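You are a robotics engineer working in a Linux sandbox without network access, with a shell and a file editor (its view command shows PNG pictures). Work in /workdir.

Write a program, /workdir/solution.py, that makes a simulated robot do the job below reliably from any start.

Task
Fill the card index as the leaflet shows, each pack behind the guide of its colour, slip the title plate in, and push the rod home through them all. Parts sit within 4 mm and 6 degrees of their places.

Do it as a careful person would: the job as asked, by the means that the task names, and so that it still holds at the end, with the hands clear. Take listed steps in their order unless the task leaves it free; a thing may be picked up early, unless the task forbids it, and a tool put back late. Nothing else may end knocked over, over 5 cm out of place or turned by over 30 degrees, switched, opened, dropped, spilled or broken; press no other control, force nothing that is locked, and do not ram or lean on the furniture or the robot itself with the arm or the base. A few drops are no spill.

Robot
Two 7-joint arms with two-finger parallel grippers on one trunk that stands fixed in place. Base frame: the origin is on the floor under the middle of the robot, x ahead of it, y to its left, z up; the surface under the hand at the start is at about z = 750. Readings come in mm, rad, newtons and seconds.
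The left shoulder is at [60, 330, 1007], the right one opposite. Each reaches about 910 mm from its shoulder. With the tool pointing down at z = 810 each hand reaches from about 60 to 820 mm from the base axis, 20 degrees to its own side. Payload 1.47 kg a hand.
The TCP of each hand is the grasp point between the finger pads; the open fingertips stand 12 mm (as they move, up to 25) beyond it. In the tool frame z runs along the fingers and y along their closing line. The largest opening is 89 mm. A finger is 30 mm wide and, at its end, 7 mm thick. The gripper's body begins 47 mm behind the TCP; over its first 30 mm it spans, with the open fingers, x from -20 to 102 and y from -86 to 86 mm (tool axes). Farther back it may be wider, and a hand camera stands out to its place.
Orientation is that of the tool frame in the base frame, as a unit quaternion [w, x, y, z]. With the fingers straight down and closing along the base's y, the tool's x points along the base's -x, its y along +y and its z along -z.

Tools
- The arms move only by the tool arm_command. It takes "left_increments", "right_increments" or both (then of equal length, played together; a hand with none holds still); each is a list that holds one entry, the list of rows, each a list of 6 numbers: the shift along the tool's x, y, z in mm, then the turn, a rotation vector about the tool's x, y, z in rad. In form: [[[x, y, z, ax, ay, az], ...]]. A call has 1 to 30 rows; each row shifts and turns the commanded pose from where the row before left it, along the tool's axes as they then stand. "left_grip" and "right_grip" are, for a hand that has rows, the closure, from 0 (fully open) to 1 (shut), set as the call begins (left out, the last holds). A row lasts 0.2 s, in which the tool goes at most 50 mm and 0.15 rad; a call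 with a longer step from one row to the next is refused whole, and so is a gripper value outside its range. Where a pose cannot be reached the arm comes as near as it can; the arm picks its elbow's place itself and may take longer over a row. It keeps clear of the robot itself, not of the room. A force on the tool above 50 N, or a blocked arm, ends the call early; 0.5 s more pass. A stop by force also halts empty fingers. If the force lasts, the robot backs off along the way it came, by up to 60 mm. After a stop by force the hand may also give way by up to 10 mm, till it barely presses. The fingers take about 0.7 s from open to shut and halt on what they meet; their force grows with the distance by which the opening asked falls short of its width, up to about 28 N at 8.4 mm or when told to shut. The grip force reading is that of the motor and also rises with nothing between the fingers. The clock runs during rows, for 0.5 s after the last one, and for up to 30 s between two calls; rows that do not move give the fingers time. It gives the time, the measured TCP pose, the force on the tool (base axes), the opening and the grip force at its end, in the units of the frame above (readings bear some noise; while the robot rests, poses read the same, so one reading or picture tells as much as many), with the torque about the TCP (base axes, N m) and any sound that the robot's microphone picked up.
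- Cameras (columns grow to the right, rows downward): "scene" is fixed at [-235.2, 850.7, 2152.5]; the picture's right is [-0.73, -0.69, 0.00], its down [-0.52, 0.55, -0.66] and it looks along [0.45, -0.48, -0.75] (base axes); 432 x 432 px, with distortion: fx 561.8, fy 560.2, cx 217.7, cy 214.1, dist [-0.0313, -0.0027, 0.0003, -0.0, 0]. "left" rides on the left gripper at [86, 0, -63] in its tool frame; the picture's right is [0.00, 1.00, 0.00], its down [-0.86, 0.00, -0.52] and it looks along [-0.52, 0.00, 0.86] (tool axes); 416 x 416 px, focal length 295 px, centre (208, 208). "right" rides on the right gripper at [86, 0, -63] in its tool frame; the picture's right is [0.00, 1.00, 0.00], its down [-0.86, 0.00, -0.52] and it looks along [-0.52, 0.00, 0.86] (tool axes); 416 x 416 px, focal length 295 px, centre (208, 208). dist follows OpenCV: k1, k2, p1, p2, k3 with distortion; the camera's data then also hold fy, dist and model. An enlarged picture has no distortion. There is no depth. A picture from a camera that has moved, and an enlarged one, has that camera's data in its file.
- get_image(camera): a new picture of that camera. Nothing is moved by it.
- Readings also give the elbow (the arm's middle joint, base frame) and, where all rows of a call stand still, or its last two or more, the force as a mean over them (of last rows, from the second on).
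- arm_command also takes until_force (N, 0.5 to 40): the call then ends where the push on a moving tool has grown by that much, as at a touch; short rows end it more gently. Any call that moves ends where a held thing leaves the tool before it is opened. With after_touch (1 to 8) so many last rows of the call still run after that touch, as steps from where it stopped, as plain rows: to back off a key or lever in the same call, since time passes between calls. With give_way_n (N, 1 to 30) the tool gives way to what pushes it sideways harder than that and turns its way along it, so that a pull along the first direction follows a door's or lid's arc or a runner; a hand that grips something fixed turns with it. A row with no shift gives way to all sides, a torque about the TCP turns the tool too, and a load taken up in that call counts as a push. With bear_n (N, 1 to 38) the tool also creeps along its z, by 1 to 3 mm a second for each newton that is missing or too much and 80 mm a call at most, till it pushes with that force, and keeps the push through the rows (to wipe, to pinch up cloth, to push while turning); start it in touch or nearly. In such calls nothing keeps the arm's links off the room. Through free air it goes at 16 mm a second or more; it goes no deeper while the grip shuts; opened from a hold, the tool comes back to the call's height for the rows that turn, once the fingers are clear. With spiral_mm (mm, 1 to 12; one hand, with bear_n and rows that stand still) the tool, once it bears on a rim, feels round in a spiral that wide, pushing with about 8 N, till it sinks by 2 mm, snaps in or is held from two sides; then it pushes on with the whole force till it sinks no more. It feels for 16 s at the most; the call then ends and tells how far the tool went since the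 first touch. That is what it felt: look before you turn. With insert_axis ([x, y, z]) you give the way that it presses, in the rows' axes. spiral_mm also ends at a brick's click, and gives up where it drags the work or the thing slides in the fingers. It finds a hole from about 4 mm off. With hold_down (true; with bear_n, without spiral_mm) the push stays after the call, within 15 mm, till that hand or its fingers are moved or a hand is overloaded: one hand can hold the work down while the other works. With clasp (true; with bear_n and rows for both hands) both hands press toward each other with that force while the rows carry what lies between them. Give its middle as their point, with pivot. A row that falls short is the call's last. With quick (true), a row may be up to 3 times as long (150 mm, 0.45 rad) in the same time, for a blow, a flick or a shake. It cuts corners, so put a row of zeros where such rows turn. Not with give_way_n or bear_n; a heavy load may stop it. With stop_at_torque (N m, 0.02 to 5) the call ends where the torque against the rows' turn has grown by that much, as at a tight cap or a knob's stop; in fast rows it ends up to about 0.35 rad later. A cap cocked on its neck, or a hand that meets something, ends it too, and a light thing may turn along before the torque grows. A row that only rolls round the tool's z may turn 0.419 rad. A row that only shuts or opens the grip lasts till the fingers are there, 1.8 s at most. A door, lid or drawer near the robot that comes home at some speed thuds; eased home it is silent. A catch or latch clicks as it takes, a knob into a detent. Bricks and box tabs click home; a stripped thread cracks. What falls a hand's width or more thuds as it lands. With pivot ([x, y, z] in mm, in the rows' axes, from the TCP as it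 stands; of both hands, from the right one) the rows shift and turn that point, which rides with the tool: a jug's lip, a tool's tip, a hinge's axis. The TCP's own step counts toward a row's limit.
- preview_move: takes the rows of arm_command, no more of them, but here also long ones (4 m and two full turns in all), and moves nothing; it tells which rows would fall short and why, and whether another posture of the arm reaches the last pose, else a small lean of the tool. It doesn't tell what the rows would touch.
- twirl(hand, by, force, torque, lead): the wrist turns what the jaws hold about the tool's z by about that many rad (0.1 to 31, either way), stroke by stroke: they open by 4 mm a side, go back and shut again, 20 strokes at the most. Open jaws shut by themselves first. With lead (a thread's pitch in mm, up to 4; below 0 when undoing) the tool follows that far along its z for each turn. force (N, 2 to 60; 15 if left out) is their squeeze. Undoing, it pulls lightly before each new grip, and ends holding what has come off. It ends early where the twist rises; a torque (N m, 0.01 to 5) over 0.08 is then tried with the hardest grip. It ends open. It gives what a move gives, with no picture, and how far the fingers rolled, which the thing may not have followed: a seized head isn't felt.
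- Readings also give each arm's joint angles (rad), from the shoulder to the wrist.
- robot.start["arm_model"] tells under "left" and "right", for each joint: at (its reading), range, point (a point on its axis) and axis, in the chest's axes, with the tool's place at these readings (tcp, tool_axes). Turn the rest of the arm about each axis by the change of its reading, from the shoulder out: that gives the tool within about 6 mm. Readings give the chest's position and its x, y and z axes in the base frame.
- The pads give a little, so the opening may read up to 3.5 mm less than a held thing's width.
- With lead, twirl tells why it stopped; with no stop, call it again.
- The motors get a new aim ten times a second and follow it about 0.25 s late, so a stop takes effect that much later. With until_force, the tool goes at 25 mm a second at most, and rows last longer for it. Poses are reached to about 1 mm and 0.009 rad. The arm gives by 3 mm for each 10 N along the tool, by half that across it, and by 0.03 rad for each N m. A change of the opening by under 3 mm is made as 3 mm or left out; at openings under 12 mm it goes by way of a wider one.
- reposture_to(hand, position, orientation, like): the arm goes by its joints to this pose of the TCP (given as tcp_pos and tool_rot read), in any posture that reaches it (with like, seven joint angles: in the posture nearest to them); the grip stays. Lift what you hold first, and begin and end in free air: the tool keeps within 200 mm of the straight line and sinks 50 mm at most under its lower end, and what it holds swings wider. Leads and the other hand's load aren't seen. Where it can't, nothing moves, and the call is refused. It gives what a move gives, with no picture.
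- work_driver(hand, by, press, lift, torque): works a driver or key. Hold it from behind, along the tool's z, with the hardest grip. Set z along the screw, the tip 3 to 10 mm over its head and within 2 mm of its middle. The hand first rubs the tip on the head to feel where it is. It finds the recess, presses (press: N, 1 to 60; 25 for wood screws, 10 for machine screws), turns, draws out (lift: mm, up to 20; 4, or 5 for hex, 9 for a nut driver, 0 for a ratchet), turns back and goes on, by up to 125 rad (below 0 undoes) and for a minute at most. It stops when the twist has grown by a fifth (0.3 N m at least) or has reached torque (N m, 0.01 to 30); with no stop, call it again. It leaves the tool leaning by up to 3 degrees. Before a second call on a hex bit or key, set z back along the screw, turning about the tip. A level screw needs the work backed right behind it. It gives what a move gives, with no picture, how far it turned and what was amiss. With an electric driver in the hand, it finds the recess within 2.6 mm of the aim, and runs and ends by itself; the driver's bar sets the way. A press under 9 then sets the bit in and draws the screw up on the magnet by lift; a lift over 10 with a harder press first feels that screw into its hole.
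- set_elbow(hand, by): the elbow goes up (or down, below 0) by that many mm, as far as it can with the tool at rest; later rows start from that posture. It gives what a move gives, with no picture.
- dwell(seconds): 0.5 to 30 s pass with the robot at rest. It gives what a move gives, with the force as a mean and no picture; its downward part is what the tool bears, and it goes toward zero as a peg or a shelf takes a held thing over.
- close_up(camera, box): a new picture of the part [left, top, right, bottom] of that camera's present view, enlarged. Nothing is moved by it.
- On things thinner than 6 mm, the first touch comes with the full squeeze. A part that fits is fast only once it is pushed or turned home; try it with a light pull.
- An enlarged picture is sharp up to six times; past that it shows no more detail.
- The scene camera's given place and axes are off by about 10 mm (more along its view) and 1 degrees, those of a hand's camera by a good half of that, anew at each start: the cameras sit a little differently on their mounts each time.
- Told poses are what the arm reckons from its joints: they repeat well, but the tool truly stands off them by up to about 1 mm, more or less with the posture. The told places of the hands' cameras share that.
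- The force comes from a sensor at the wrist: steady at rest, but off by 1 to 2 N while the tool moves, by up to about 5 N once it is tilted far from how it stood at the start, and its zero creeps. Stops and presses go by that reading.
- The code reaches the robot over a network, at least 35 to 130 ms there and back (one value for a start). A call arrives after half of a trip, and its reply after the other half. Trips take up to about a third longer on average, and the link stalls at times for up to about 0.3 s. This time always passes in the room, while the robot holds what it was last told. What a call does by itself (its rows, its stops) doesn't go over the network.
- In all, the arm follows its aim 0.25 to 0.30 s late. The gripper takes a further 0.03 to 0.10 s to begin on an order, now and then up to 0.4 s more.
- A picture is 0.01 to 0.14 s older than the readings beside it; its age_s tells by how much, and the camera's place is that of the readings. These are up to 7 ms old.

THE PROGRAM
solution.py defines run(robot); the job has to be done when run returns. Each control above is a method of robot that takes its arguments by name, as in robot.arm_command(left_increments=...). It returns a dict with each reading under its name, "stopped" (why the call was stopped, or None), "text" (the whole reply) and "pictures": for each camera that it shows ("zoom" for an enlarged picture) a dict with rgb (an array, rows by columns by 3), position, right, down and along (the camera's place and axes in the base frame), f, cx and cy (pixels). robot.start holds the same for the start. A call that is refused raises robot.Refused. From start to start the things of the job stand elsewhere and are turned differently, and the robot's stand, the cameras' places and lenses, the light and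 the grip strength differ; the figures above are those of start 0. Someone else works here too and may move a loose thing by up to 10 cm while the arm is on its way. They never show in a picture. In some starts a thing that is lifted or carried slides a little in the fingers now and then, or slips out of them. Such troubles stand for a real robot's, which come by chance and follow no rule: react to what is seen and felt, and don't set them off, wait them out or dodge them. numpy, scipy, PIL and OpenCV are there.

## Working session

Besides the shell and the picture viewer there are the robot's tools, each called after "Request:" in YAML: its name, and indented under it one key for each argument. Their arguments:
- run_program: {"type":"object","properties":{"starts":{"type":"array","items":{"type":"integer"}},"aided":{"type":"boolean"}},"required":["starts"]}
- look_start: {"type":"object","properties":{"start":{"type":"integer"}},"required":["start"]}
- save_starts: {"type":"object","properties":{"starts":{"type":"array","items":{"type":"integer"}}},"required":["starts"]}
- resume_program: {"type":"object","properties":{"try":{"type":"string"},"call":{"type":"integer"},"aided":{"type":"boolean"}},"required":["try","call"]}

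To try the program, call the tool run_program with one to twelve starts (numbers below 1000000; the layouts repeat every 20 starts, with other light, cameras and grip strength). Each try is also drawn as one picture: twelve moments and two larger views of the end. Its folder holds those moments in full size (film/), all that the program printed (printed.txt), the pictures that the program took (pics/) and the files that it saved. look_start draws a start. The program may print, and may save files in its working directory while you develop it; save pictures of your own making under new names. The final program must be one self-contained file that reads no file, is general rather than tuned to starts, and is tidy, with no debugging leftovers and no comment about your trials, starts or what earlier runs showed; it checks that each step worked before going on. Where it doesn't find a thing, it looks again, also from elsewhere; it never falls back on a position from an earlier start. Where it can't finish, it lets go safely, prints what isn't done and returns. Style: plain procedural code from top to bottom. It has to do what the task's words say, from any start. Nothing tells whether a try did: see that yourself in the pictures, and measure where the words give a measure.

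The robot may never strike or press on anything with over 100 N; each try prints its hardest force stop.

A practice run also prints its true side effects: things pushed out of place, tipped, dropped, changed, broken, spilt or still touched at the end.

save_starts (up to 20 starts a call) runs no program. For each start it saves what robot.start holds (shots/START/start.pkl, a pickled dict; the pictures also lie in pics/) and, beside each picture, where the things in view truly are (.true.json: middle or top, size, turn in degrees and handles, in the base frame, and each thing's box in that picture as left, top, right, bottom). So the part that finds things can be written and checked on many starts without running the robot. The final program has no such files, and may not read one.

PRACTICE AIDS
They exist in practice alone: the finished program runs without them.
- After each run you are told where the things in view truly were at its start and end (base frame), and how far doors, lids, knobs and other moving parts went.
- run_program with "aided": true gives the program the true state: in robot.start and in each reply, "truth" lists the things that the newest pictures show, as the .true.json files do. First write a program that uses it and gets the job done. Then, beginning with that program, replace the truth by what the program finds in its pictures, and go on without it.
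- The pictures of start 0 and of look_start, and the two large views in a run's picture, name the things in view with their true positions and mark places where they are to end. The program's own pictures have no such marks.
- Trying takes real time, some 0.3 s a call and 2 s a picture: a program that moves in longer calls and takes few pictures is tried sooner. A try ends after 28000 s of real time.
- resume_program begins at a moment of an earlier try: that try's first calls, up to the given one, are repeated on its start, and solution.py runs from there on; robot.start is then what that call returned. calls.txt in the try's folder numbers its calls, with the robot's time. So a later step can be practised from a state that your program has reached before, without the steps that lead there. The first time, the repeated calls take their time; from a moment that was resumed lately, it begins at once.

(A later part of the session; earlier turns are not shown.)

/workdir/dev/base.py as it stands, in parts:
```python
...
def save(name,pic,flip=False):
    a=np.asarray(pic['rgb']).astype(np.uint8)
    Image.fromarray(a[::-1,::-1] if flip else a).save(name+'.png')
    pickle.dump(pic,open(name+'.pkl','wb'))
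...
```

Request:
run_program:
  starts: [530,532,534,535,536,537,538]

```text
start 530: the program ran to its end; ended at 1109 s after 685 calls; force stops 0; side effects: none; picture: runs/056_start530/film.png
truly, at the start (base frame, mm): index case middle [594.0, -15.0, 794.0], turned -92.0 degrees; index pack middle [512.0, 291.0, 795.0], turned 11.0 degrees; tab guide middle [602.0, -364.0, 805.0], turned 35.0 degrees; index pack middle [532.0, 185.0, 795.0], turned 11.0 degrees; tab guide middle [548.0, -285.0, 805.0], turned 35.0 degrees; index pack middle [499.0, 362.0, 795.0], turned 11.0 degrees; tab guide middle [620.0, -391.0, 805.0], turned 35.0 degrees; index pack middle [525.0, 220.0, 795.0], turned 11.0 degrees; tab guide middle [529.0, -259.0, 805.0], turned 35.0 degrees; index pack middle [505.0, 326.0, 795.0], turned 11.0 degrees; tab guide middle [584.0, -338.0, 805.0], turned 35.0 degrees; index pack middle [519.0, 255.0, 795.0], turned 11.0 degrees; tab guide middle [566.0, -312.0, 805.0], turned 35.0 degrees; back stop middle [738.0, 263.0, 785.0], turned -19.0 degrees; title plate middle [511.0, -233.0, 778.0], turned 35.0 degrees; brass rod middle [737.0, -241.0, 770.0], turned -1.0 degrees
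truly, at the end (base frame, mm): index case middle [575.0, -2.0, 794.0], turned -89.0 degrees; index pack middle [505.0, -3.0, 795.0], turned -89.0 degrees; tab guide middle [491.0, -4.0, 805.0], turned -89.0 degrees; index pack middle [533.0, -2.0, 795.0], turned -89.0 degrees; tab guide middle [519.0, -2.0, 805.0], turned -89.0 degrees; index pack middle [561.0, -2.0, 795.0], turned -89.0 degrees; tab guide middle [547.0, -3.0, 805.0], turned -89.0 degrees; index pack middle [590.0, -1.0, 795.0], turned -89.0 degrees; tab guide middle [575.0, -1.0, 805.0], turned -89.0 degrees; index pack middle [618.0, -1.0, 795.0], turned -89.0 degrees; tab guide middle [604.0, 0.0, 805.0], turned -89.0 degrees; index pack middle [645.0, 0.0, 795.0], turned -89.0 degrees; tab guide middle [632.0, -1.0, 805.0], turned -89.0 degrees; back stop middle [665.0, 0.0, 793.0], turned -89.0 degrees; title plate middle [470.0, -3.0, 819.0], turned -89.0 degrees; brass rod middle [567.0, -1.0, 769.0], turned -89.0 degrees
The card index is filled.

start 532: the program ran to its end; ended at 1007 s after 630 calls; force stops 0; side effects: none; picture: runs/056_start532/film.png
truly, at the start (base frame, mm): index case middle [634.0, -3.0, 794.0], turned -89.0 degrees; index pack middle [598.0, 350.0, 795.0], turned 8.0 degrees; tab guide middle [671.0, -377.0, 805.0], turned 24.0 degrees; index pack middle [614.0, 243.0, 795.0], turned 8.0 degrees; tab guide middle [632.0, -289.0, 805.0], turned 24.0 degrees; index pack middle [587.0, 421.0, 795.0], turned 8.0 degrees; tab guide middle [684.0, -406.0, 805.0], turned 24.0 degrees; index pack middle [609.0, 279.0, 795.0], turned 8.0 degrees; tab guide middle [619.0, -260.0, 805.0], turned 24.0 degrees; index pack middle [593.0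, 386.0, 795.0], turned 8.0 degrees; tab guide middle [658.0, -347.0, 805.0], turned 24.0 degrees; index pack middle [603.0, 314.0, 795.0], turned 8.0 degrees; tab guide middle [645.0, -318.0, 805.0], turned 24.0 degrees; back stop middle [869.0, 300.0, 785.0], turned -18.0 degrees; title plate middle [606.0, -230.0, 778.0], turned 24.0 degrees; brass rod middle [780.0, -335.0, 770.0], turned 0.0 degrees
truly, at the end (base frame, mm): index case middle [581.0, 15.0, 794.0], turned -90.0 degrees; index pack middle [512.0, 15.0, 795.0], turned -90.0 degrees; tab guide middle [498.0, 16.0, 805.0], turned -90.0 degrees; index pack middle [539.0, 15.0, 795.0], turned -90.0 degrees; tab guide middle [526.0, 15.0, 805.0], turned -90.0 degrees; index pack middle [568.0, 15.0, 795.0], turned -90.0 degrees; tab guide middle [554.0, 16.0, 805.0], turned -90.0 degrees; index pack middle [596.0, 15.0, 795.0], turned -90.0 degrees; tab guide middle [582.0, 15.0, 805.0], turned -90.0 degrees; index pack middle [624.0, 15.0, 795.0], turned -90.0 degrees; tab guide middle [610.0, 15.0, 805.0], turned -90.0 degrees; index pack middle [651.0, 15.0, 795.0], turned -90.0 degrees; tab guide middle [638.0, 15.0, 805.0], turned -90.0 degrees; back stop middle [671.0, 15.0, 793.0], turned -90.0 degrees; title plate middle [477.0, 15.0, 819.0], turned -90.0 degrees; brass rod middle [574.0, 16.0, 769.0], turned -90.0 degrees
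The card index is filled.

start 534: the program ran to its end; ended at 1182 s after 768 calls; force stops 0; side effects: none; picture: runs/056_start534/film.png
truly, at the start (base frame, mm): index case middle [565.0, 36.0, 794.0], turned 134.0 degrees; index pack middle [474.0, 329.0, 795.0], turned -26.0 degrees; tab guide middle [484.0, -374.0, 805.0], turned -6.0 degrees; index pack middle [426.0, 233.0, 795.0], turned -26.0 degrees; tab guide middle [494.0, -279.0, 805.0], turned -6.0 degrees; index pack middle [506.0, 394.0, 795.0], turned -26.0 degrees; tab guide middle [481.0, -406.0, 805.0], turned -6.0 degrees; index pack middle [442.0, 265.0, 795.0], turned -26.0 degrees; tab guide middle [497.0, -247.0, 805.0], turned -6.0 degrees; index pack middle [490.0, 362.0, 795.0], turned -26.0 degrees; tab guide middle [487.0, -342.0, 805.0], turned -6.0 degrees; index pack middle [458.0, 297.0, 795.0], turned -26.0 degrees; tab guide middle [490.0, -310.0, 805.0], turned -6.0 degrees; back stop middle [686.0, 268.0, 785.0], turned -26.0 degrees; title plate middle [500.0, -215.0, 778.0], turned -6.0 degrees; brass rod middle [626.0, -307.0, 770.0], turned 18.0 degrees
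truly, at the end (base frame, mm): index case middle [525.0, 1.0, 794.0], turned -90.0 degrees; index pack middle [456.0, 1.0, 795.0], turned -90.0 degrees; tab guide middle [442.0, 1.0, 805.0], turned -90.0 degrees; index pack middle [484.0, 0.0, 795.0], turned -90.0 degrees; tab guide middle [470.0, 0.0, 805.0], turned -90.0 degrees; index pack middle [512.0, 0.0, 795.0], turned -90.0 degrees; tab guide middle [498.0, 1.0, 805.0], turned -90.0 degrees; index pack middle [540.0, 1.0, 795.0], turned -90.0 degrees; tab guide middle [526.0, 1.0, 805.0], turned -90.0 degrees; index pack middle [568.0, 1.0, 795.0], turned -90.0 degrees; tab guide middle [554.0, 0.0, 805.0], turned -90.0 degrees; index pack middle [595.0, 1.0, 795.0], turned -90.0 degrees; tab guide middle [582.0, 1.0, 805.0], turned -90.0 degrees; back stop middle [615.0, 1.0, 793.0], turned -90.0 degrees; title plate middle [420.0, 0.0, 819.0], turned -90.0 degrees; brass rod middle [518.0, 1.0, 769.0], turned -90.0 degrees
Trouble: the case was not where it had stood
Trouble: the right hand did not get there (stopped in row 5 (right hand): the held thing left the tool; the commanded pose is now the measured one)
The card index is filled.

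start 535: the program ran to its end; ended at 1481 s after 927 calls; force stops 0; side effects: none; picture: runs/056_start535/film.png
truly, at the start (base frame, mm): index case middle [589.0, 75.0, 794.0], turned 59.0 degrees; index pack middle [463.0, 397.0, 795.0], turned -21.0 degrees; tab guide middle [493.0, -256.0, 805.0], turned -21.0 degrees; index pack middle [425.0, 296.0, 795.0], turned -21.0 degrees; tab guide middle [527.0, -166.0, 805.0], turned -21.0 degrees; index pack middle [489.0, 465.0, 795.0], turned -21.0 degrees; tab guide middle [481.0, -286.0, 805.0], turned -21.0 degrees; index pack middle [438.0, 330.0, 795.0], turned -21.0 degrees; tab guide middle [539.0, -136.0, 805.0], turned -21.0 degrees; index pack middle [476.0, 431.0, 795.0], turned -21.0 degrees; tab guide middle [504.0, -226.0, 805.0], turned -21.0 degrees; index pack middle [451.0, 364.0, 795.0], turned -21.0 degrees; tab guide middle [516.0, -196.0, 805.0], turned -21.0 degrees; back stop middle [711.0, 279.0, 785.0], turned -16.0 degrees; title plate middle [550.0, -106.0, 778.0], turned -21.0 degrees; brass rod middle [676.0, -327.0, 770.0], turned 12.0 degrees
truly, at the end (base frame, mm): index case middle [600.0, 39.0, 794.0], turned -90.0 degrees; index pack middle [530.0, 38.0, 795.0], turned -90.0 degrees; tab guide middle [516.0, 39.0, 805.0], turned -90.0 degrees; index pack middle [558.0, 39.0, 795.0], turned -90.0 degrees; tab guide middle [544.0, 39.0, 805.0], turned -90.0 degrees; index pack middle [587.0, 39.0, 795.0], turned -90.0 degrees; tab guide middle [572.0, 39.0, 805.0], turned -90.0 degrees; index pack middle [614.0, 39.0, 795.0], turned -90.0 degrees; tab guide middle [600.0, 38.0, 805.0], turned -90.0 degrees; index pack middle [643.0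, 40.0, 795.0], turned -90.0 degrees; tab guide middle [628.0, 39.0, 805.0], turned -90.0 degrees; index pack middle [671.0, 40.0, 795.0], turned -90.0 degrees; tab guide middle [656.0, 39.0, 805.0], turned -90.0 degrees; back stop middle [690.0, 39.0, 793.0], turned -90.0 degrees; title plate middle [495.0, 38.0, 819.0], turned -90.0 degrees; brass rod middle [449.0, 38.0, 766.0], turned -89.0 degrees
Trouble: the left hand did not get there (stopped in row 23 (left hand): the held thing left the tool; the commanded pose is now the measured one)
Trouble: the left hand did not get there (stopped in row 5 (left hand): the held thing left the tool; the commanded pose is now the measured one)
Trouble: the right hand did not get there (stopped in row 5 (right hand): the held thing left the tool; the commanded pose is now the measured one)
Trouble: the case was not where it had stood
Trouble: the rod does not go home
Trouble: the rod does not go home
Trouble: the fingers met something behind the rod
Trouble: the fingers met something behind the rod
Trouble: the fingers met something behind the rod
Trouble: the fingers met something behind the rod
Trouble: the fingers met something behind the rod
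Trouble: the fingers met something behind the rod
Trouble: the fingers met something behind the rod
Trouble: the fingers met something behind the rod
Not done: rod

start 536: the program ran to its end; ended at 1007 s after 659 calls; force stops 0; side effects: none; picture: runs/056_start536/film.png
truly, at the start (base frame, mm): index case middle [522.0, 62.0, 794.0], turned -4.0 degrees; index pack middle [521.0, 416.0, 795.0], turned 4.0 degrees; tab guide middle [427.0, -314.0, 805.0], turned 4.0 degrees; index pack middle [529.0, 309.0, 795.0], turned 4.0 degrees; tab guide middle [420.0, -218.0, 805.0], turned 4.0 degrees; index pack middle [516.0, 488.0, 795.0], turned 4.0 degrees; tab guide middle [430.0, -345.0, 805.0], turned 4.0 degrees; index pack middle [526.0, 345.0, 795.0], turned 4.0 degrees; tab guide middle [418.0, -186.0, 805.0], turned 4.0 degrees; index pack middle [518.0, 452.0, 795.0], turned 4.0 degrees; tab guide middle [425.0, -282.0, 805.0], turned 4.0 degrees; index pack middle [524.0, 381.0, 795.0], turned 4.0 degrees; tab guide middle [423.0, -250.0, 805.0], turned 4.0 degrees; back stop middle [697.0, 244.0, 785.0], turned -37.0 degrees; title plate middle [416.0, -154.0, 778.0], turned 4.0 degrees; brass rod middle [703.0, -324.0, 770.0], turned 16.0 degrees
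truly, at the end (base frame, mm): index case middle [524.0, -2.0, 794.0], turned -90.0 degrees; index pack middle [454.0, -3.0, 795.0], turned -90.0 degrees; tab guide middle [440.0, -2.0, 805.0], turned -90.0 degrees; index pack middle [482.0, -2.0, 795.0], turned -90.0 degrees; tab guide middle [468.0, -2.0, 805.0], turned -90.0 degrees; index pack middle [510.0, -2.0, 795.0], turned -90.0 degrees; tab guide middle [497.0, -2.0, 805.0], turned -90.0 degrees; index pack middle [539.0, -1.0, 795.0], turned -90.0 degrees; tab guide middle [524.0, -2.0, 805.0], turned -90.0 degrees; index pack middle [567.0, -1.0, 795.0], turned -90.0 degrees; tab guide middle [553.0, -2.0, 805.0], turned -90.0 degrees; index pack middle [594.0, -1.0, 795.0], turned -89.0 degrees; tab guide middle [581.0, -2.0, 805.0], turned -90.0 degrees; back stop middle [614.0, -1.0, 793.0], turned -89.0 degrees; title plate middle [419.0, -2.0, 819.0], turned -90.0 degrees; brass rod middle [516.0, -2.0, 769.0], turned -90.0 degrees
Trouble: the case was not where it had stood
The card index is filled.

start 537: the program ran to its end; ended at 1156 s after 713 calls; force stops 0; side effects: none; picture: runs/056_start537/film.png
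truly, at the start (base frame, mm): index case middle [699.0, 99.0, 794.0], turned 88.0 degrees; index pack middle [564.0, 379.0, 795.0], turned 7.0 degrees; tab guide middle [625.0, -312.0, 805.0], turned 1.0 degrees; index pack middle [577.0, 272.0, 795.0], turned 7.0 degrees; tab guide middle [624.0, -216.0, 805.0], turned 1.0 degrees; index pack middle [555.0, 451.0, 795.0], turned 7.0 degrees; tab guide middle [625.0, -344.0, 805.0], turned 1.0 degrees; index pack middle [573.0, 308.0, 795.0], turned 7.0 degrees; tab guide middle [623.0, -184.0, 805.0], turned 1.0 degrees; index pack middle [560.0, 415.0, 795.0], turned 7.0 degrees; tab guide middle [625.0, -280.0, 805.0], turned 1.0 degrees; index pack middle [569.0, 344.0, 795.0], turned 7.0 degrees; tab guide middle [624.0, -248.0, 805.0], turned 1.0 degrees; back stop middle [735.0, 352.0, 785.0], turned 34.0 degrees; title plate middle [623.0, -152.0, 778.0], turned 1.0 degrees; brass rod middle [778.0, -158.0, 770.0], turned 7.0 degrees
truly, at the end (base frame, mm): index case middle [587.0, 23.0, 794.0], turned -89.0 degrees; index pack middle [518.0, 24.0, 795.0], turned -89.0 degrees; tab guide middle [503.0, 23.0, 805.0], turned -89.0 degrees; index pack middle [546.0, 23.0, 795.0], turned -89.0 degrees; tab guide middle [532.0, 23.0, 805.0], turned -89.0 degrees; index pack middle [574.0, 24.0, 795.0], turned -89.0 degrees; tab guide middle [560.0, 24.0, 805.0], turned -89.0 degrees; index pack middle [602.0, 23.0, 795.0], turned -89.0 degrees; tab guide middle [588.0, 24.0, 805.0], turned -89.0 degrees; index pack middle [630.0, 24.0, 795.0], turned -89.0 degrees; tab guide middle [616.0, 24.0, 805.0], turned -89.0 degrees; index pack middle [658.0, 24.0, 795.0], turned -89.0 degrees; tab guide middle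 [644.0, 23.0, 805.0], turned -89.0 degrees; back stop middle [677.0, 25.0, 793.0], turned -89.0 degrees; title plate middle [483.0, 22.0, 819.0], turned -90.0 degrees; brass rod middle [579.0, 23.0, 769.0], turned -90.0 degrees
Trouble: the right hand did not get there (stopped in row 5 (right hand): the held thing left the tool; the commanded pose is now the measured one)
The card index is filled.

start 538: the program ran to its end; ended at 1032 s after 660 calls; force stops 0; side effects: none; picture: runs/056_start538/film.png
truly, at the start (base frame, mm): index case middle [576.0, 142.0, 794.0], turned 86.0 degrees; index pack middle [450.0, 368.0, 795.0], turned 26.0 degrees; tab guide middle [417.0, -339.0, 805.0], turned 3.0 degrees; index pack middle [497.0, 271.0, 795.0], turned 26.0 degrees; tab guide middle [412.0, -243.0, 805.0], turned 3.0 degrees; index pack middle [418.0, 433.0, 795.0], turned 26.0 degrees; tab guide middle [419.0, -371.0, 805.0], turned 3.0 degrees; index pack middle [482.0, 303.0, 795.0], turned 26.0 degrees; tab guide middle [410.0, -211.0, 805.0], turned 3.0 degrees; index pack middle [434.0, 400.0, 795.0], turned 26.0 degrees; tab guide middle [415.0, -307.0, 805.0], turned 3.0 degrees; index pack middle [466.0, 336.0, 795.0], turned 26.0 degrees; tab guide middle [413.0, -275.0, 805.0], turned 3.0 degrees; back stop middle [791.0, 294.0, 785.0], turned 22.0 degrees; title plate middle [408.0, -179.0, 778.0], turned 3.0 degrees; brass rod middle [675.0, -183.0, 770.0], turned -17.0 degrees
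truly, at the end (base frame, mm): index case middle [525.0, -2.0, 794.0], turned -90.0 degrees; index pack middle [455.0, -3.0, 795.0], turned -90.0 degrees; tab guide middle [441.0, -1.0, 805.0], turned -90.0 degrees; index pack middle [483.0, -3.0, 795.0], turned -90.0 degrees; tab guide middle [469.0, -2.0, 805.0], turned -90.0 degrees; index pack middle [511.0, -2.0, 795.0], turned -90.0 degrees; tab guide middle [497.0, -2.0, 805.0], turned -90.0 degrees; index pack middle [540.0, -2.0, 795.0], turned -90.0 degrees; tab guide middle [525.0, -1.0, 805.0], turned -90.0 degrees; index pack middle [568.0, -2.0, 795.0], turned -90.0 degrees; tab guide middle [554.0, -2.0, 805.0], turned -90.0 degrees; index pack middle [595.0, -2.0, 795.0], turned -90.0 degrees; tab guide middle [582.0, -1.0, 805.0], turned -90.0 degrees; back stop middle [615.0, -2.0, 793.0], turned -90.0 degrees; title plate middle [420.0, -2.0, 819.0], turned -90.0 degrees; brass rod middle [517.0, -1.0, 769.0], turned -90.0 degrees
The card index is filled.
```

View /workdir/runs/056_start535/film.png

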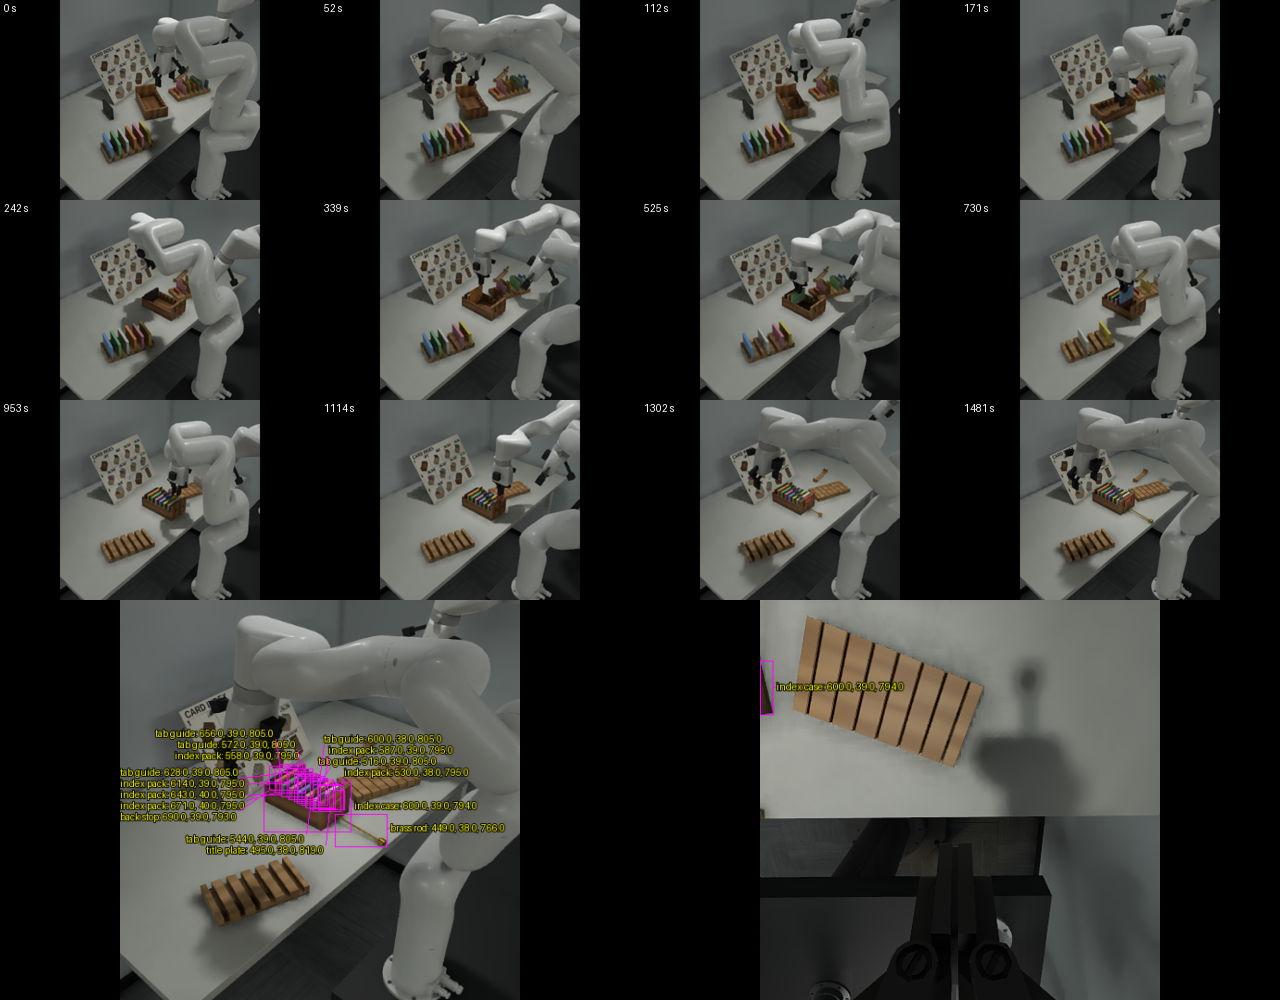

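```bash
cd /workdir && wc -l runs/056_start535/calls.txt; sed -n '700,860p' runs/056_start535/calls.txt | cut -c1-110 | paste - - | column -t -s$'\t' | cut -c1-200; ls runs/056_start535/pics | tail -40 | tr '\n' ' '
```

```text
927 runs/056_start535/calls.txt
830_zoom.json 830_zoom.png 835_zoom.json 835_zoom.png 838_zoom.json 838_zoom.png 852_zoom.json 852_zoom.png 860_zoom.json 860_zoom.png 870_zoom.json 870_zoom.png 877_right.json 877_right.png 880_right.json 880_right.png 884_left.json 884_left.png 887_left.json 887_left.png 894_right.json 894_right.png 897_right.json 897_right.png 901_left.json 901_left.png 904_left.json 904_left.png 913_zoom.json 913_zoom.png 921_zoom.json 921_zoom.png 930_zoom.json 930_zoom.png 939_zoom.json 939_zoom.png 947_zoom.json 947_zoom.png 955_zoom.json 955_zoom.png bash: column: command not found
```

```bash
cd /workdir && sed -n '790,927p' runs/056_start535/calls.txt | awk '{printf "%s | ", substr($0,1,60)} NR%4==0{print ""}' | cut -c1-260; python - <<'E'
from PIL import Image,ImageDraw
import glob,numpy as np
f=[x for x in sorted(glob.glob('runs/056_start535/pics/*_zoom.png')) if int(x.split('/')[-1][:3])>=826]
ims=[]
for x in f:
    im=Image.open(x).convert('RGB').resize((400,400)); ImageDraw.Draw(im).text((5,5),x.split('/')[-1],fill=(255,0,0)); ims.append(np.array(im))
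while len(ims)%4: ims.append(ims[0]*0)
Image.fromarray(np.vstack([np.hstack(ims[i:i+4]) for i in range(0,len(ims),4)])).save('/tmp/m.png'); print(len(f))
E
```

```text
790 1207.7 s arm_command | 791 1209.2 s arm_command | 792 1210.4 s arm_command | 793 1211.8 s arm_command | 
794 1214.2 s arm_command | 795 1216.7 s arm_command | 796 1218.7 s arm_command | 797 1220.5 s arm_command | 
798 1221.6 s dwell | 799 1221.6 s close_up | 800 1223.5 s arm_command | 801 1224.8 s arm_command | 
802 1227.4 s arm_command | 803 1229.3 s arm_command | 804 1231.3 s arm_command | 805 1233.1 s arm_command | 
806 1234.1 s dwell | 807 1234.2 s close_up | 808 1236.1 s arm_command | 809 1237.3 s arm_command | 
810 1239.7 s arm_command | 811 1246.3 s arm_command | 812 1247.1 s arm_command | 813 1249.1 s arm_command | 
814 1250.9 s arm_command | 815 1251.9 s dwell | 816 1252.0 s close_up | 817 1253.7 s arm_command | 
818 1256.1 s reposture_to | 819 1258.5 s arm_command | 820 1261.8 s reposture_to | 821 1263.4 s arm_command | 
822 1264.5 s dwell | 823 1264.5 s get_image | 824 1267.5 s arm_command | 825 1268.5 s dwell | 
826 1268.6 s get_image | 827 1269.9 s reposture_to | 828 1271.5 s arm_command | 829 1272.5 s dwell | 
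830 1272.6 s get_image | 831 1274.8 s arm_command | 832 1275.8 s dwell | 833 1275.9 s get_image | 
834 1278.2 s reposture_to | 835 1298.9 s reposture_to | 836 1300.5 s reposture_to | 837 1302.0 s arm_command | 
838 1303.1 s dwell | 839 1303.2 s get_image | 840 1305.4 s arm_command | 841 1306.4 s dwell | 
842 1306.5 s get_image | 843 1308.6 s reposture_to | 844 1310.2 s arm_command | 845 1311.2 s dwell | 
846 1311.3 s get_image | 847 1313.5 s arm_command | 848 1314.5 s dwell | 849 1314.6 s get_image | 
850 1316.8 s reposture_to | 851 1336.9 s arm_command | 852 1342.3 s arm_command | 853 1344.9 s arm_command | 
854 1345.9 s arm_command | 855 1347.9 s arm_command | 856 1351.4 s arm_command | 857 1352.5 s dwell | 
858 1352.5 s close_up | 859 1356.8 s arm_command | 860 1358.1 s arm_command | 861 1360.5 s arm_command | 
862 1362.2 s arm_command | 863 1364.2 s arm_command | 864 1367.6 s arm_command | 865 1368.7 s dwell | 
866 1368.8 s close_up | 867 1372.3 s arm_command | 868 1373.5 s arm_command | 869 1376.3 s arm_command | 
870 1378.5 s arm_command | 871 1380.5 s arm_command | 872 1383.8 s arm_command | 873 1384.9 s dwell | 
874 1384.9 s close_up | 875 1388.5 s arm_command | 876 1389.5 s arm_command | 877 1390.7 s arm_command | 
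878 1393.3 s arm_command | 879 1394.2 s arm_command | 880 1396.2 s arm_command | 881 1399.6 s arm_command | 
882 1400.6 s dwell | 883 1400.7 s close_up | 884 1404.2 s arm_command | 885 1405.5 s arm_command | 
886 1408.1 s arm_command | 887 1409.3 s arm_command | 888 1411.3 s arm_command | 889 1414.7 s arm_command | 
890 1415.8 s dwell | 891 1415.8 s close_up | 892 1419.3 s arm_command | 893 1420.6 s arm_command | 
894 1423.0 s arm_command | 895 1426.5 s arm_command | 896 1428.5 s arm_command | 897 1431.8 s arm_command | 
898 1432.9 s dwell | 899 1432.9 s close_up | 900 1436.5 s arm_command | 901 1437.5 s arm_command | 
902 1438.7 s arm_command | 903 1441.2 s arm_command | 904 1442.2 s arm_command | 905 1443.2 s arm_command | 
906 1445.9 s arm_command | 907 1446.9 s arm_command | 908 1447.9 s arm_command | 909 1450.7 s arm_command | 
910 1451.6 s arm_command | 911 1452.6 s arm_command | 912 1455.3 s arm_command | 913 1456.2 s arm_command | 
914 1457.2 s arm_command | 915 1459.9 s arm_command | 916 1460.9 s arm_command | 917 1461.9 s arm_command | 
918 1464.5 s arm_command | 919 1465.5 s arm_command | 920 1466.5 s arm_command | 921 1469.3 s arm_command | 
922 1470.4 s arm_command | 923 1471.4 s arm_command | 924 1474.0 s arm_command | 925 1476.6 s arm_command | 
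926 1477.5 s reposture_to | 927 1481.0 s reposture_to | 
13
```

View /tmp/m.png

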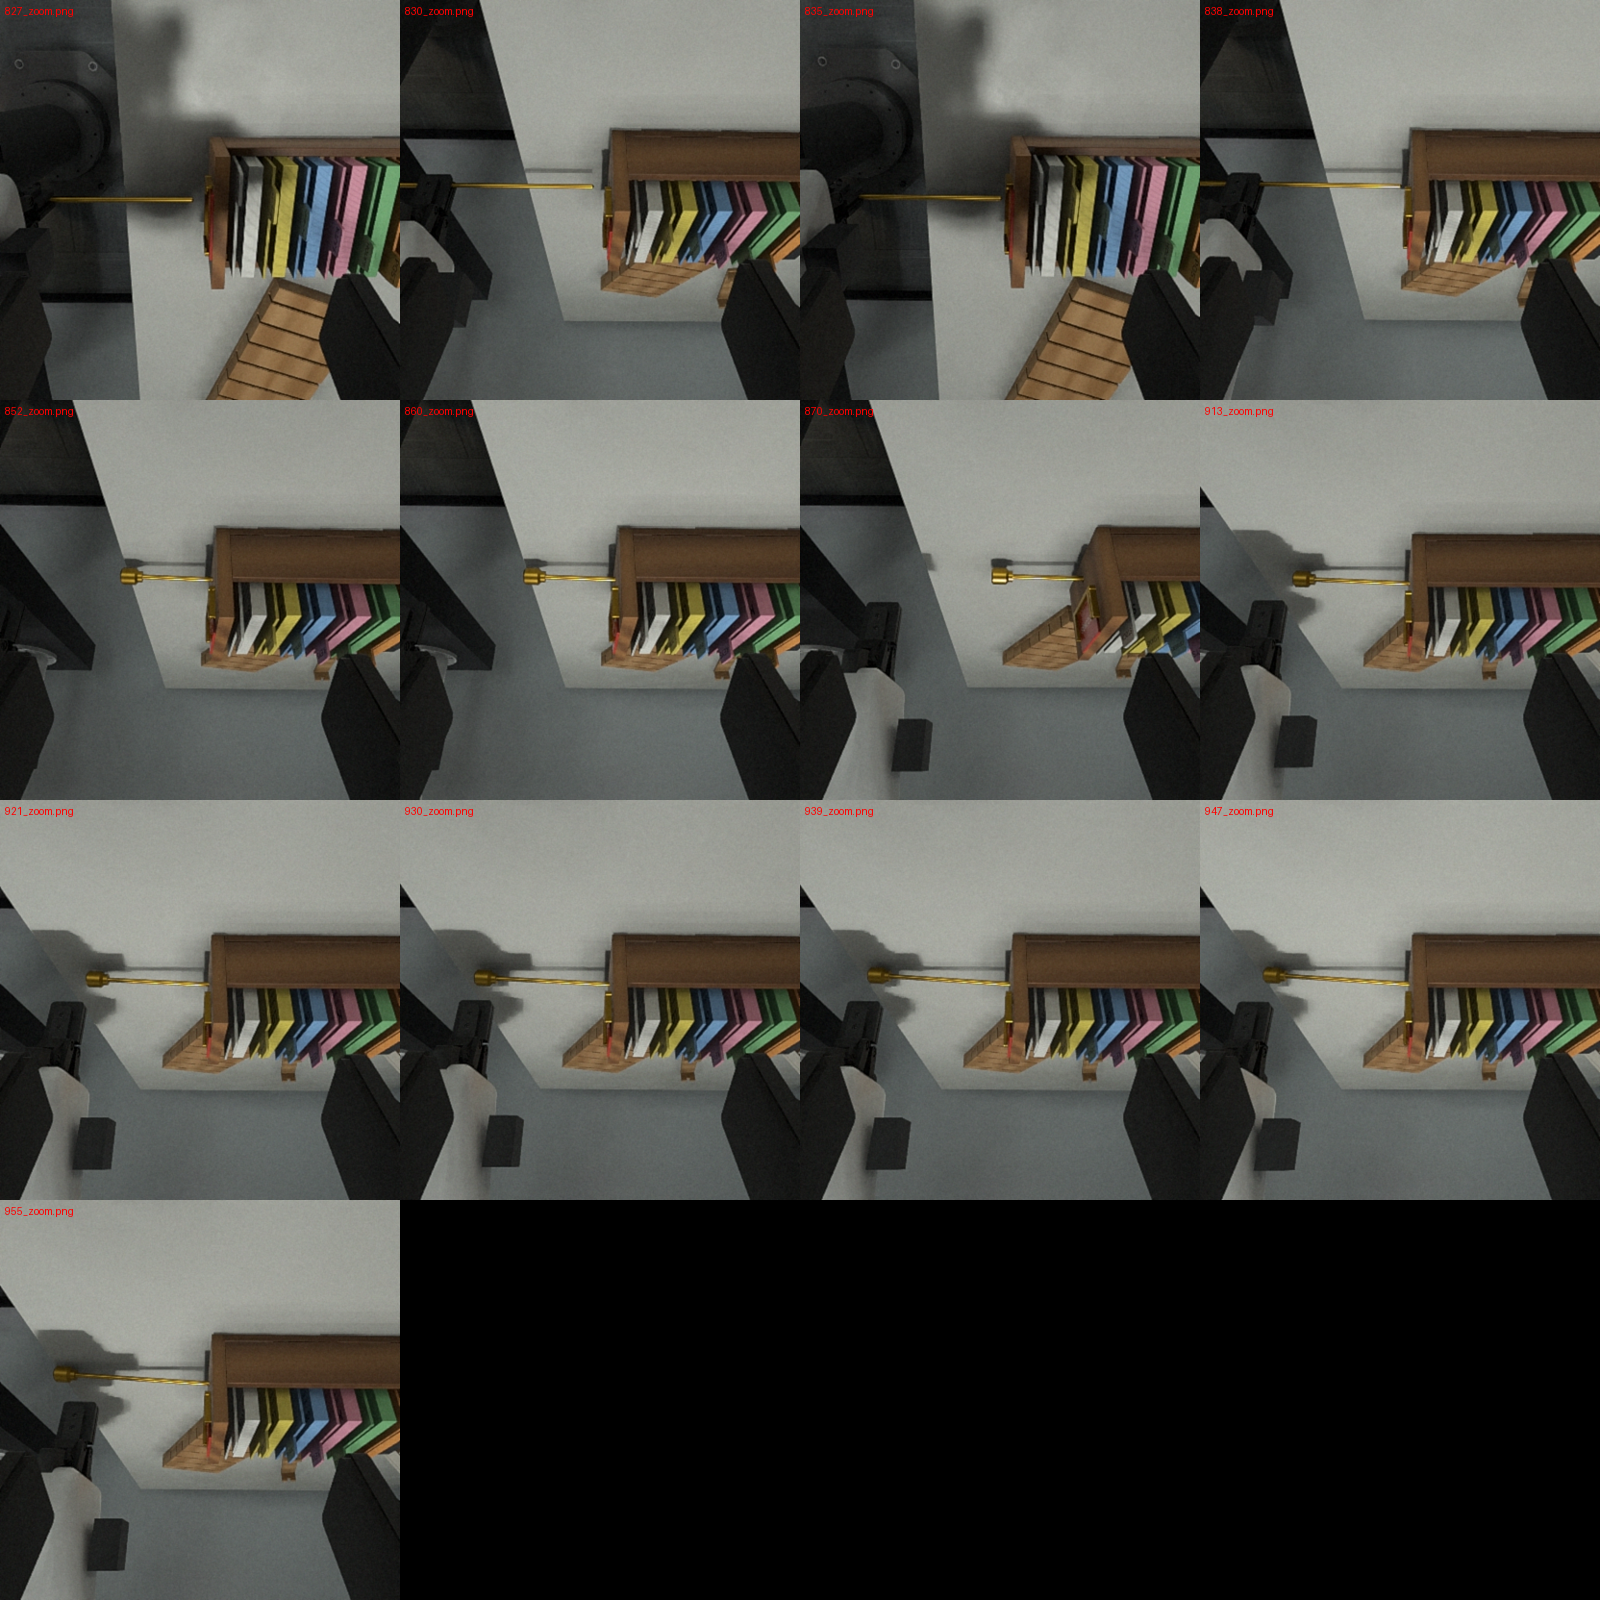

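```bash
cd /workdir && awk '$2>360 && $2<560 && ($4=="close_up"||$4=="get_image"){printf "%s:%s ",$1,$2}' runs/056_start535/calls.txt; echo; python - <<'E'
from PIL import Image,ImageDraw
import glob,numpy as np
f=[x for x in sorted(glob.glob('runs/056_start535/pics/*.png')) if 222<=int(x.split('/')[-1][:3])<=350]
print([x.split('/')[-1][:-4] for x in f])
ims=[]
for x in f:
    im=Image.open(x).convert('RGB').resize((280,280)); ImageDraw.Draw(im).text((5,5),x.split('/')[-1],fill=(255,0,0)); ims.append(np.array(im))
while len(ims)%6: ims.append(ims[0]*0)
Image.fromarray(np.vstack([np.hstack(ims[i:i+6]) for i in range(0,len(ims),6)])).save('/tmp/m.png'); print(len(f))
E
```

```text
216:364.9 219:367.3 231:386.2 234:389.9 237:392.7 240:395.6 244:406.7 248:411.1 252:415.1 255:418.1 263:435.2 280:464.5 282:465.6 285:469.4 287:470.5 310:508.3 312:509.7 316:514.9 318:516.5 327:530.3 334:540.1 337:542.4 345:554.4 347:555.6 
['223_right', '225_zoom', '237_zoom', '247_left', '250_left', '263_left', '266_left', '269_left', '272_left', '277_zoom', '281_zoom', '285_zoom', '288_zoom', '297_left', '315_left', '317_right', '320_left', '322_right', '347_right', '349_zoom']
20
```

View /tmp/m.png

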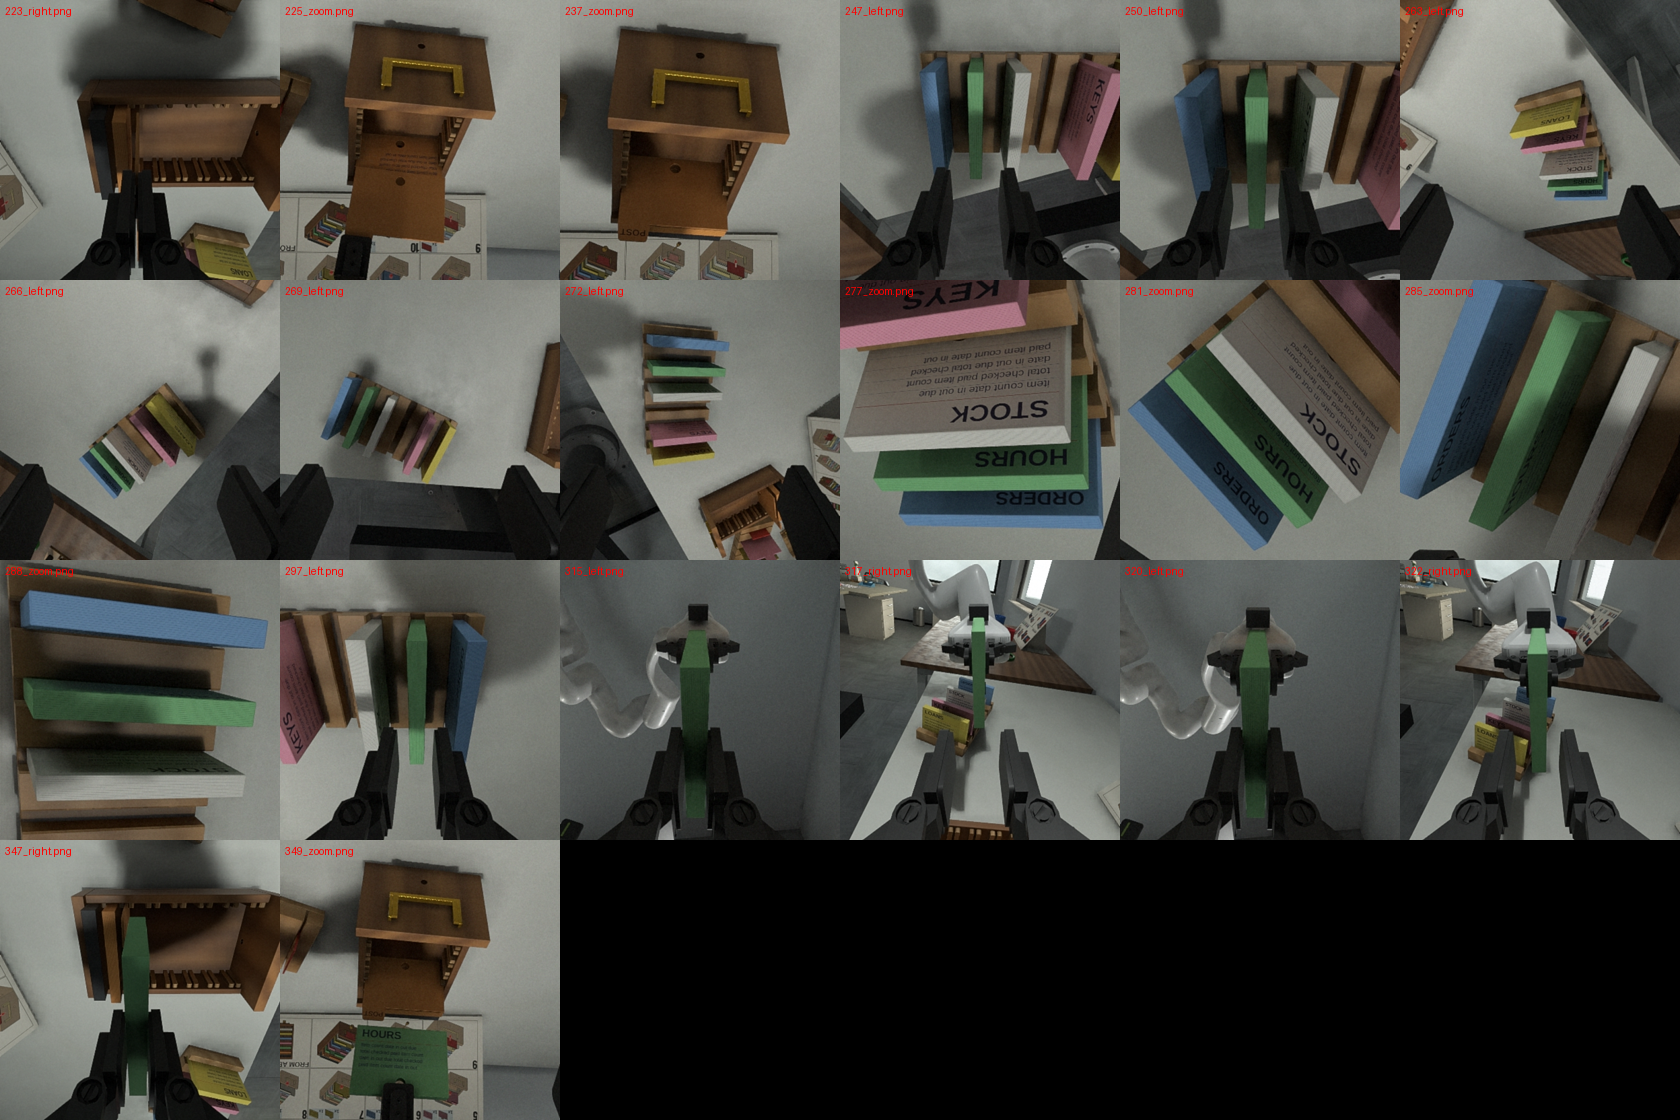

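```bash
cd /workdir && cat dev/trace.py | head -90; ls dev; ls -la runs/*/views.pks | awk '{print $5,$9}' | tail -70 | tr '\n' ' '; grep -l "REC seek" runs/*/log.txt | tr '\n' ' '; cat runs/056_start535/pics/277_zoom.json
```

```text
import glob
_fit=fit; COUNT=[0]; DRAW=True
def name_of(shape):
    n=[t.name for t in THINGS if t.shape is shape]
    return (n[0] if len(n)==1 else 'pack') if n else 'group'
_bm=best_match
def best_match(item,views,slack):
    r=_bm(item,views,slack); log('  match',item.name,round(r[1],2),pv(r[0])); return r
def fit(views,shape,guess,slack,others=()):
    T,q=_fit(views,shape,guess,slack,others)
    if name_of(shape)=='group': return T,q
    COUNT[0]+=1
    log(f'  fit {COUNT[0]:03d} {name_of(shape)}',''.join(v.arm.name[0] for v in views),round(q,2),'d',dv(guess,T),'at',pv(T))
    if DRAW and len(views)<3 and name_of(shape)!='group': Image.fromarray(np.hstack([draw(v,[(shape,T)],others,text=f'{COUNT[0]} {q:.2f}') for v in views])).save(f'f{COUNT[0]:03d}.jpg',quality=88)
    return T,q
ELB={'left':400,'right':400}
_read=read; LAST=[None]
def read(reply):
    s=_read(reply); LAST[0]=reply
    if s: log('  STOP',reply['time_s'],s[:150])
    for h in ('left','right'):
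        e=reply.get(h+'_elbow')
        if e is not None and abs(e[1])>ELB[h]+5 and reply['time_s']>12: ELB[h]=abs(e[1]); log('  ELBOW',h,e,reply['time_s'])
    if 'sound' in reply and reply['sound']: log('  SOUND',reply['time_s'],reply['sound'])
    return s
_glide=glide
def glide(arm,*goals,**o):
    s=_glide(arm,*goals,**o)
    if 'until_force' in o or s: log('  glide',LAST[0]['time_s'],arm.name,o,'miss',dv(goals[-1],arm.tool),'F',arm.force,'w',arm.opening,bool(s))
    if s=='out of reach': log('  SHORT',arm.name,pv(arm.tool),'goal',pv(goals[-1]),'other',pv(arm.other.tool),[l for l in LAST[0]['text'].split('\n') if not l.startswith(('left_','right_','chest','time'))][:3],'J',LEFT.joints,RIGHT.joints)
    return s
_jaws=set_jaws
def set_jaws(arm,opening):
    _jaws(arm,opening); log('  jaws',LAST[0]['time_s'],arm.name,opening,arm.opening,LAST[0][arm.name+'_gripper_force'],'F',arm.force)
_settle=settle
def settle(arm,goal,tip=(0,0,0)):
    t=LAST[0]['time_s']; _settle(arm,goal,tip); log('  settle',arm.name,round(LAST[0]['time_s']-t,1),(apply(arm.tool,tip)-apply(goal,tip)).round(2),round(apart(arm.tool,goal)[1],2),'F',arm.force,'w',arm.opening,'j3',arm.joints[2])
_painted=painted
def painted(views,shape,T,paint,others=()):
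    r=_painted(views,shape,T,paint,others)
    if len(views)==1: log('  paint',paint,round(r,2))
    return r
_look=look; VIEWS=open('views.pks','wb')
def look(arm,at=None):
    v=_look(arm,at); pickle.dump(slim(v),VIEWS); VIEWS.flush(); return v
def slim(v): return dict(rgb=v.rgb.astype('u1'),f=v.f,cx=v.centre[0]+.5,cy=v.centre[1]+.5,eye=v.eye,tool=v.tool,hand=v.arm.name,hands=[(s.blocks,T) for s,T in v.hands])
class Counted:
    def __init__(s,r,start=None,n=0): s.r=r; s.start=start or r.start; s.n=n; s.Refused=r.Refused
    def __getattr__(s,k):
        def call(**a):
            s.n+=1; return getattr(s.r,k)(**a)
        return call
def _named(): return {t.name:t for t in THINGS+[LEFT,RIGHT]}
class _P(pickle.Pickler):
    def persistent_id(s,o): return o.name if any(o is t for t in _named().values()) else ('MOUNT' if o is MOUNT else None)
class _U(pickle.Unpickler):
    def persistent_load(s,k): return MOUNT if k=='MOUNT' else _named()[k]
def checkpoint(tag):
    R=LEFT.robot
    if R.n<45 or not glob.glob('start.pkl'): pickle.dump(R.start,open('start.pkl','wb'))
    keep=lambda t:{k:v for k,v in vars(t).items() if k not in ('shape','robot','grips','seat','lowest','paint')}
    _P(open(f'cp{R.n}.pkl','wb')).dump(dict(n=R.n,table=vars(table),all={k:keep(t) for k,t in _named().items()}))
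    log('==',tag,'call',R.n,'t',LAST[0]['time_s'])
def restore(robot,path):
    d=_U(open(path,'rb')).load(); connect(Counted(robot,pickle.load(open(path.rsplit('/',1)[0]+'/start.pkl','rb')),d['n']))
    vars(table).update(d['table'])
    for k,v in d['all'].items(): vars(_named()[k]).update(v)
audit.py
base.py
casecams.pkl
collect.py
collect2.py
dist.py
draw.py
drop.py
drop2.py
ed.py
exp1.py
exp2.py
exp3.py
falls.pkl
fitgeo.py
giveup.py
hooks.py
judge.py
lib.py
mk.sh
mont.py
plan.py
proto.py
rec.py
rect.py
rs.sh
rsum.sh
show.py
stat1.py
sum.sh
t1.py
t10.py
t11.py
t12.py
t13.py
t14.py
t15.py
t16.py
t17.py
t18.py
t19.py
t2.py
t20.py
t21.py
t23.py
t24.py
t25.py
t26.py
t27.py
t28.py
t29.py
t3.py
t30.py
t31.py
t4.py
t5.py
t6.py
t7.py
t8.py
t9.py
trace.py
21331698 runs/028_start205/views.pks 42663404 runs/028_start206/views.pks 49427115 runs/028_start207/views.pks 53589405 runs/028_start208/views.pks 3641995 runs/029_start201/views.pks 65641393 runs/030_start209/views.pks 15628899 runs/030_start210/views.pks 81791251 runs/030_start211/views.pks 97420163 runs/030_start212/views.pks 73455882 runs/031_start213/views.pks 84917077 runs/031_start214/views.pks 164624538 runs/031_start215/views.pks 64599477 runs/031_start216/views.pks 104192725 runs/031_start217/views.pks 65641421 runs/035_start218/views.pks 190672730 runs/035_start219/views.pks 102108848 runs/035_start220/views.pks 49491535 runs/035_start221/views.pks 27611063 runs/035_start222/views.pks 145348865 runs/035_start223/views.pks 0 runs/036_start222/views.pks 6251568 runs/037_start218/views.pks 6251568 runs/038_start218/views.pks 104192719 runs/039_start218/views.pks 187025885 runs/039_start219/views.pks 106797534 runs/039_start220/views.pks 100545964 runs/039_start221/views.pks 200570891 runs/039_start222/views.pks 142223100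 runs/039_start223/views.pks 128677977 runs/040_start300/views.pks 62515620 runs/040_start301/views.pks 62515617 runs/040_start302/views.pks 66683325 runs/040_start303/views.pks 75018744 runs/040_start304/views.pks 64599471 runs/040_start305/views.pks 68767192 runs/040_start306/views.pks 62515617 runs/040_start307/views.pks 115653893 runs/041_start300/views.pks 114091022 runs/041_start303/views.pks 106276572 runs/041_start304/views.pks 101066945 runs/042_start106/views.pks 121905489 runs/042_start211/views.pks 83354162 runs/042_start300/views.pks 91168637 runs/042_start307/views.pks 62515617 runs/043_start211/views.pks 67725256 runs/043_start300/views.pks 65641404 runs/043_start304/views.pks 85958972 runs/043_start306/views.pks 78144522 runs/043_start308/views.pks 73976813 runs/043_start309/views.pks 65641404 runs/043_start310/views.pks 20838537 runs/044_start300/views.pks 24485286 runs/044_start304/views.pks 20838540 runs/044_start310/views.pks 65641397 runs/045_start311/views.pks 62515617 runs/045_start312/views.pks 66683325 runs/045_start313/views.pks 74497781 runs/045_start314/views.pks 70851031 runs/045_start315/views.pks 62515617 runs/045_start316/views.pks 67204293 runs/045_start317/views.pks 62515617 runs/045_start318/views.pks 64078505 runs/047_start502/views.pks 70330071 runs/047_start519/views.pks 520963 runs/048_start519/views.pks 520963 runs/049_start519/views.pks 8335408 runs/050_start519/views.pks 25006248 runs/051_start519/views.pks 8335416 runs/052_start519/views.pks 6251560 runs/053_start519/views.pks runs/030_start209/log.txt runs/030_start210/log.txt runs/030_start211/log.txt runs/030_start212/log.txt runs/031_start213/log.txt runs/031_start214/log.txt runs/031_start215/log.txt runs/031_start216/log.txt runs/031_start217/log.txt runs/035_start218/log.txt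 runs/035_start219/log.txt runs/035_start220/log.txt runs/035_start221/log.txt runs/035_start222/log.txt runs/035_start223/log.txt runs/039_start218/log.txt runs/039_start219/log.txt runs/039_start220/log.txt runs/039_start221/log.txt runs/039_start222/log.txt runs/039_start223/log.txt runs/040_start300/log.txt runs/040_start306/log.txt runs/043_start300/log.txt runs/043_start304/log.txt runs/043_start306/log.txt runs/043_start308/log.txt runs/043_start309/log.txt runs/043_start310/log.txt runs/045_start314/log.txt runs/045_start317/log.txt runs/047_start502/log.txt runs/047_start519/log.txt runs/050_start519/log.txt runs/051_start519/log.txt runs/052_start519/log.txt runs/053_start519/log.txt {"position": [284.8, 216.5, 998.4], "right": [-0.6658, 0.707, -0.2386], "down": [0.3894, 0.602, 0.6972], "along": [0.6365, 0.3713, -0.6761], "f": 935.8, "cx": 15.9, "cy": 28.6, "age_s": 0.043}
```

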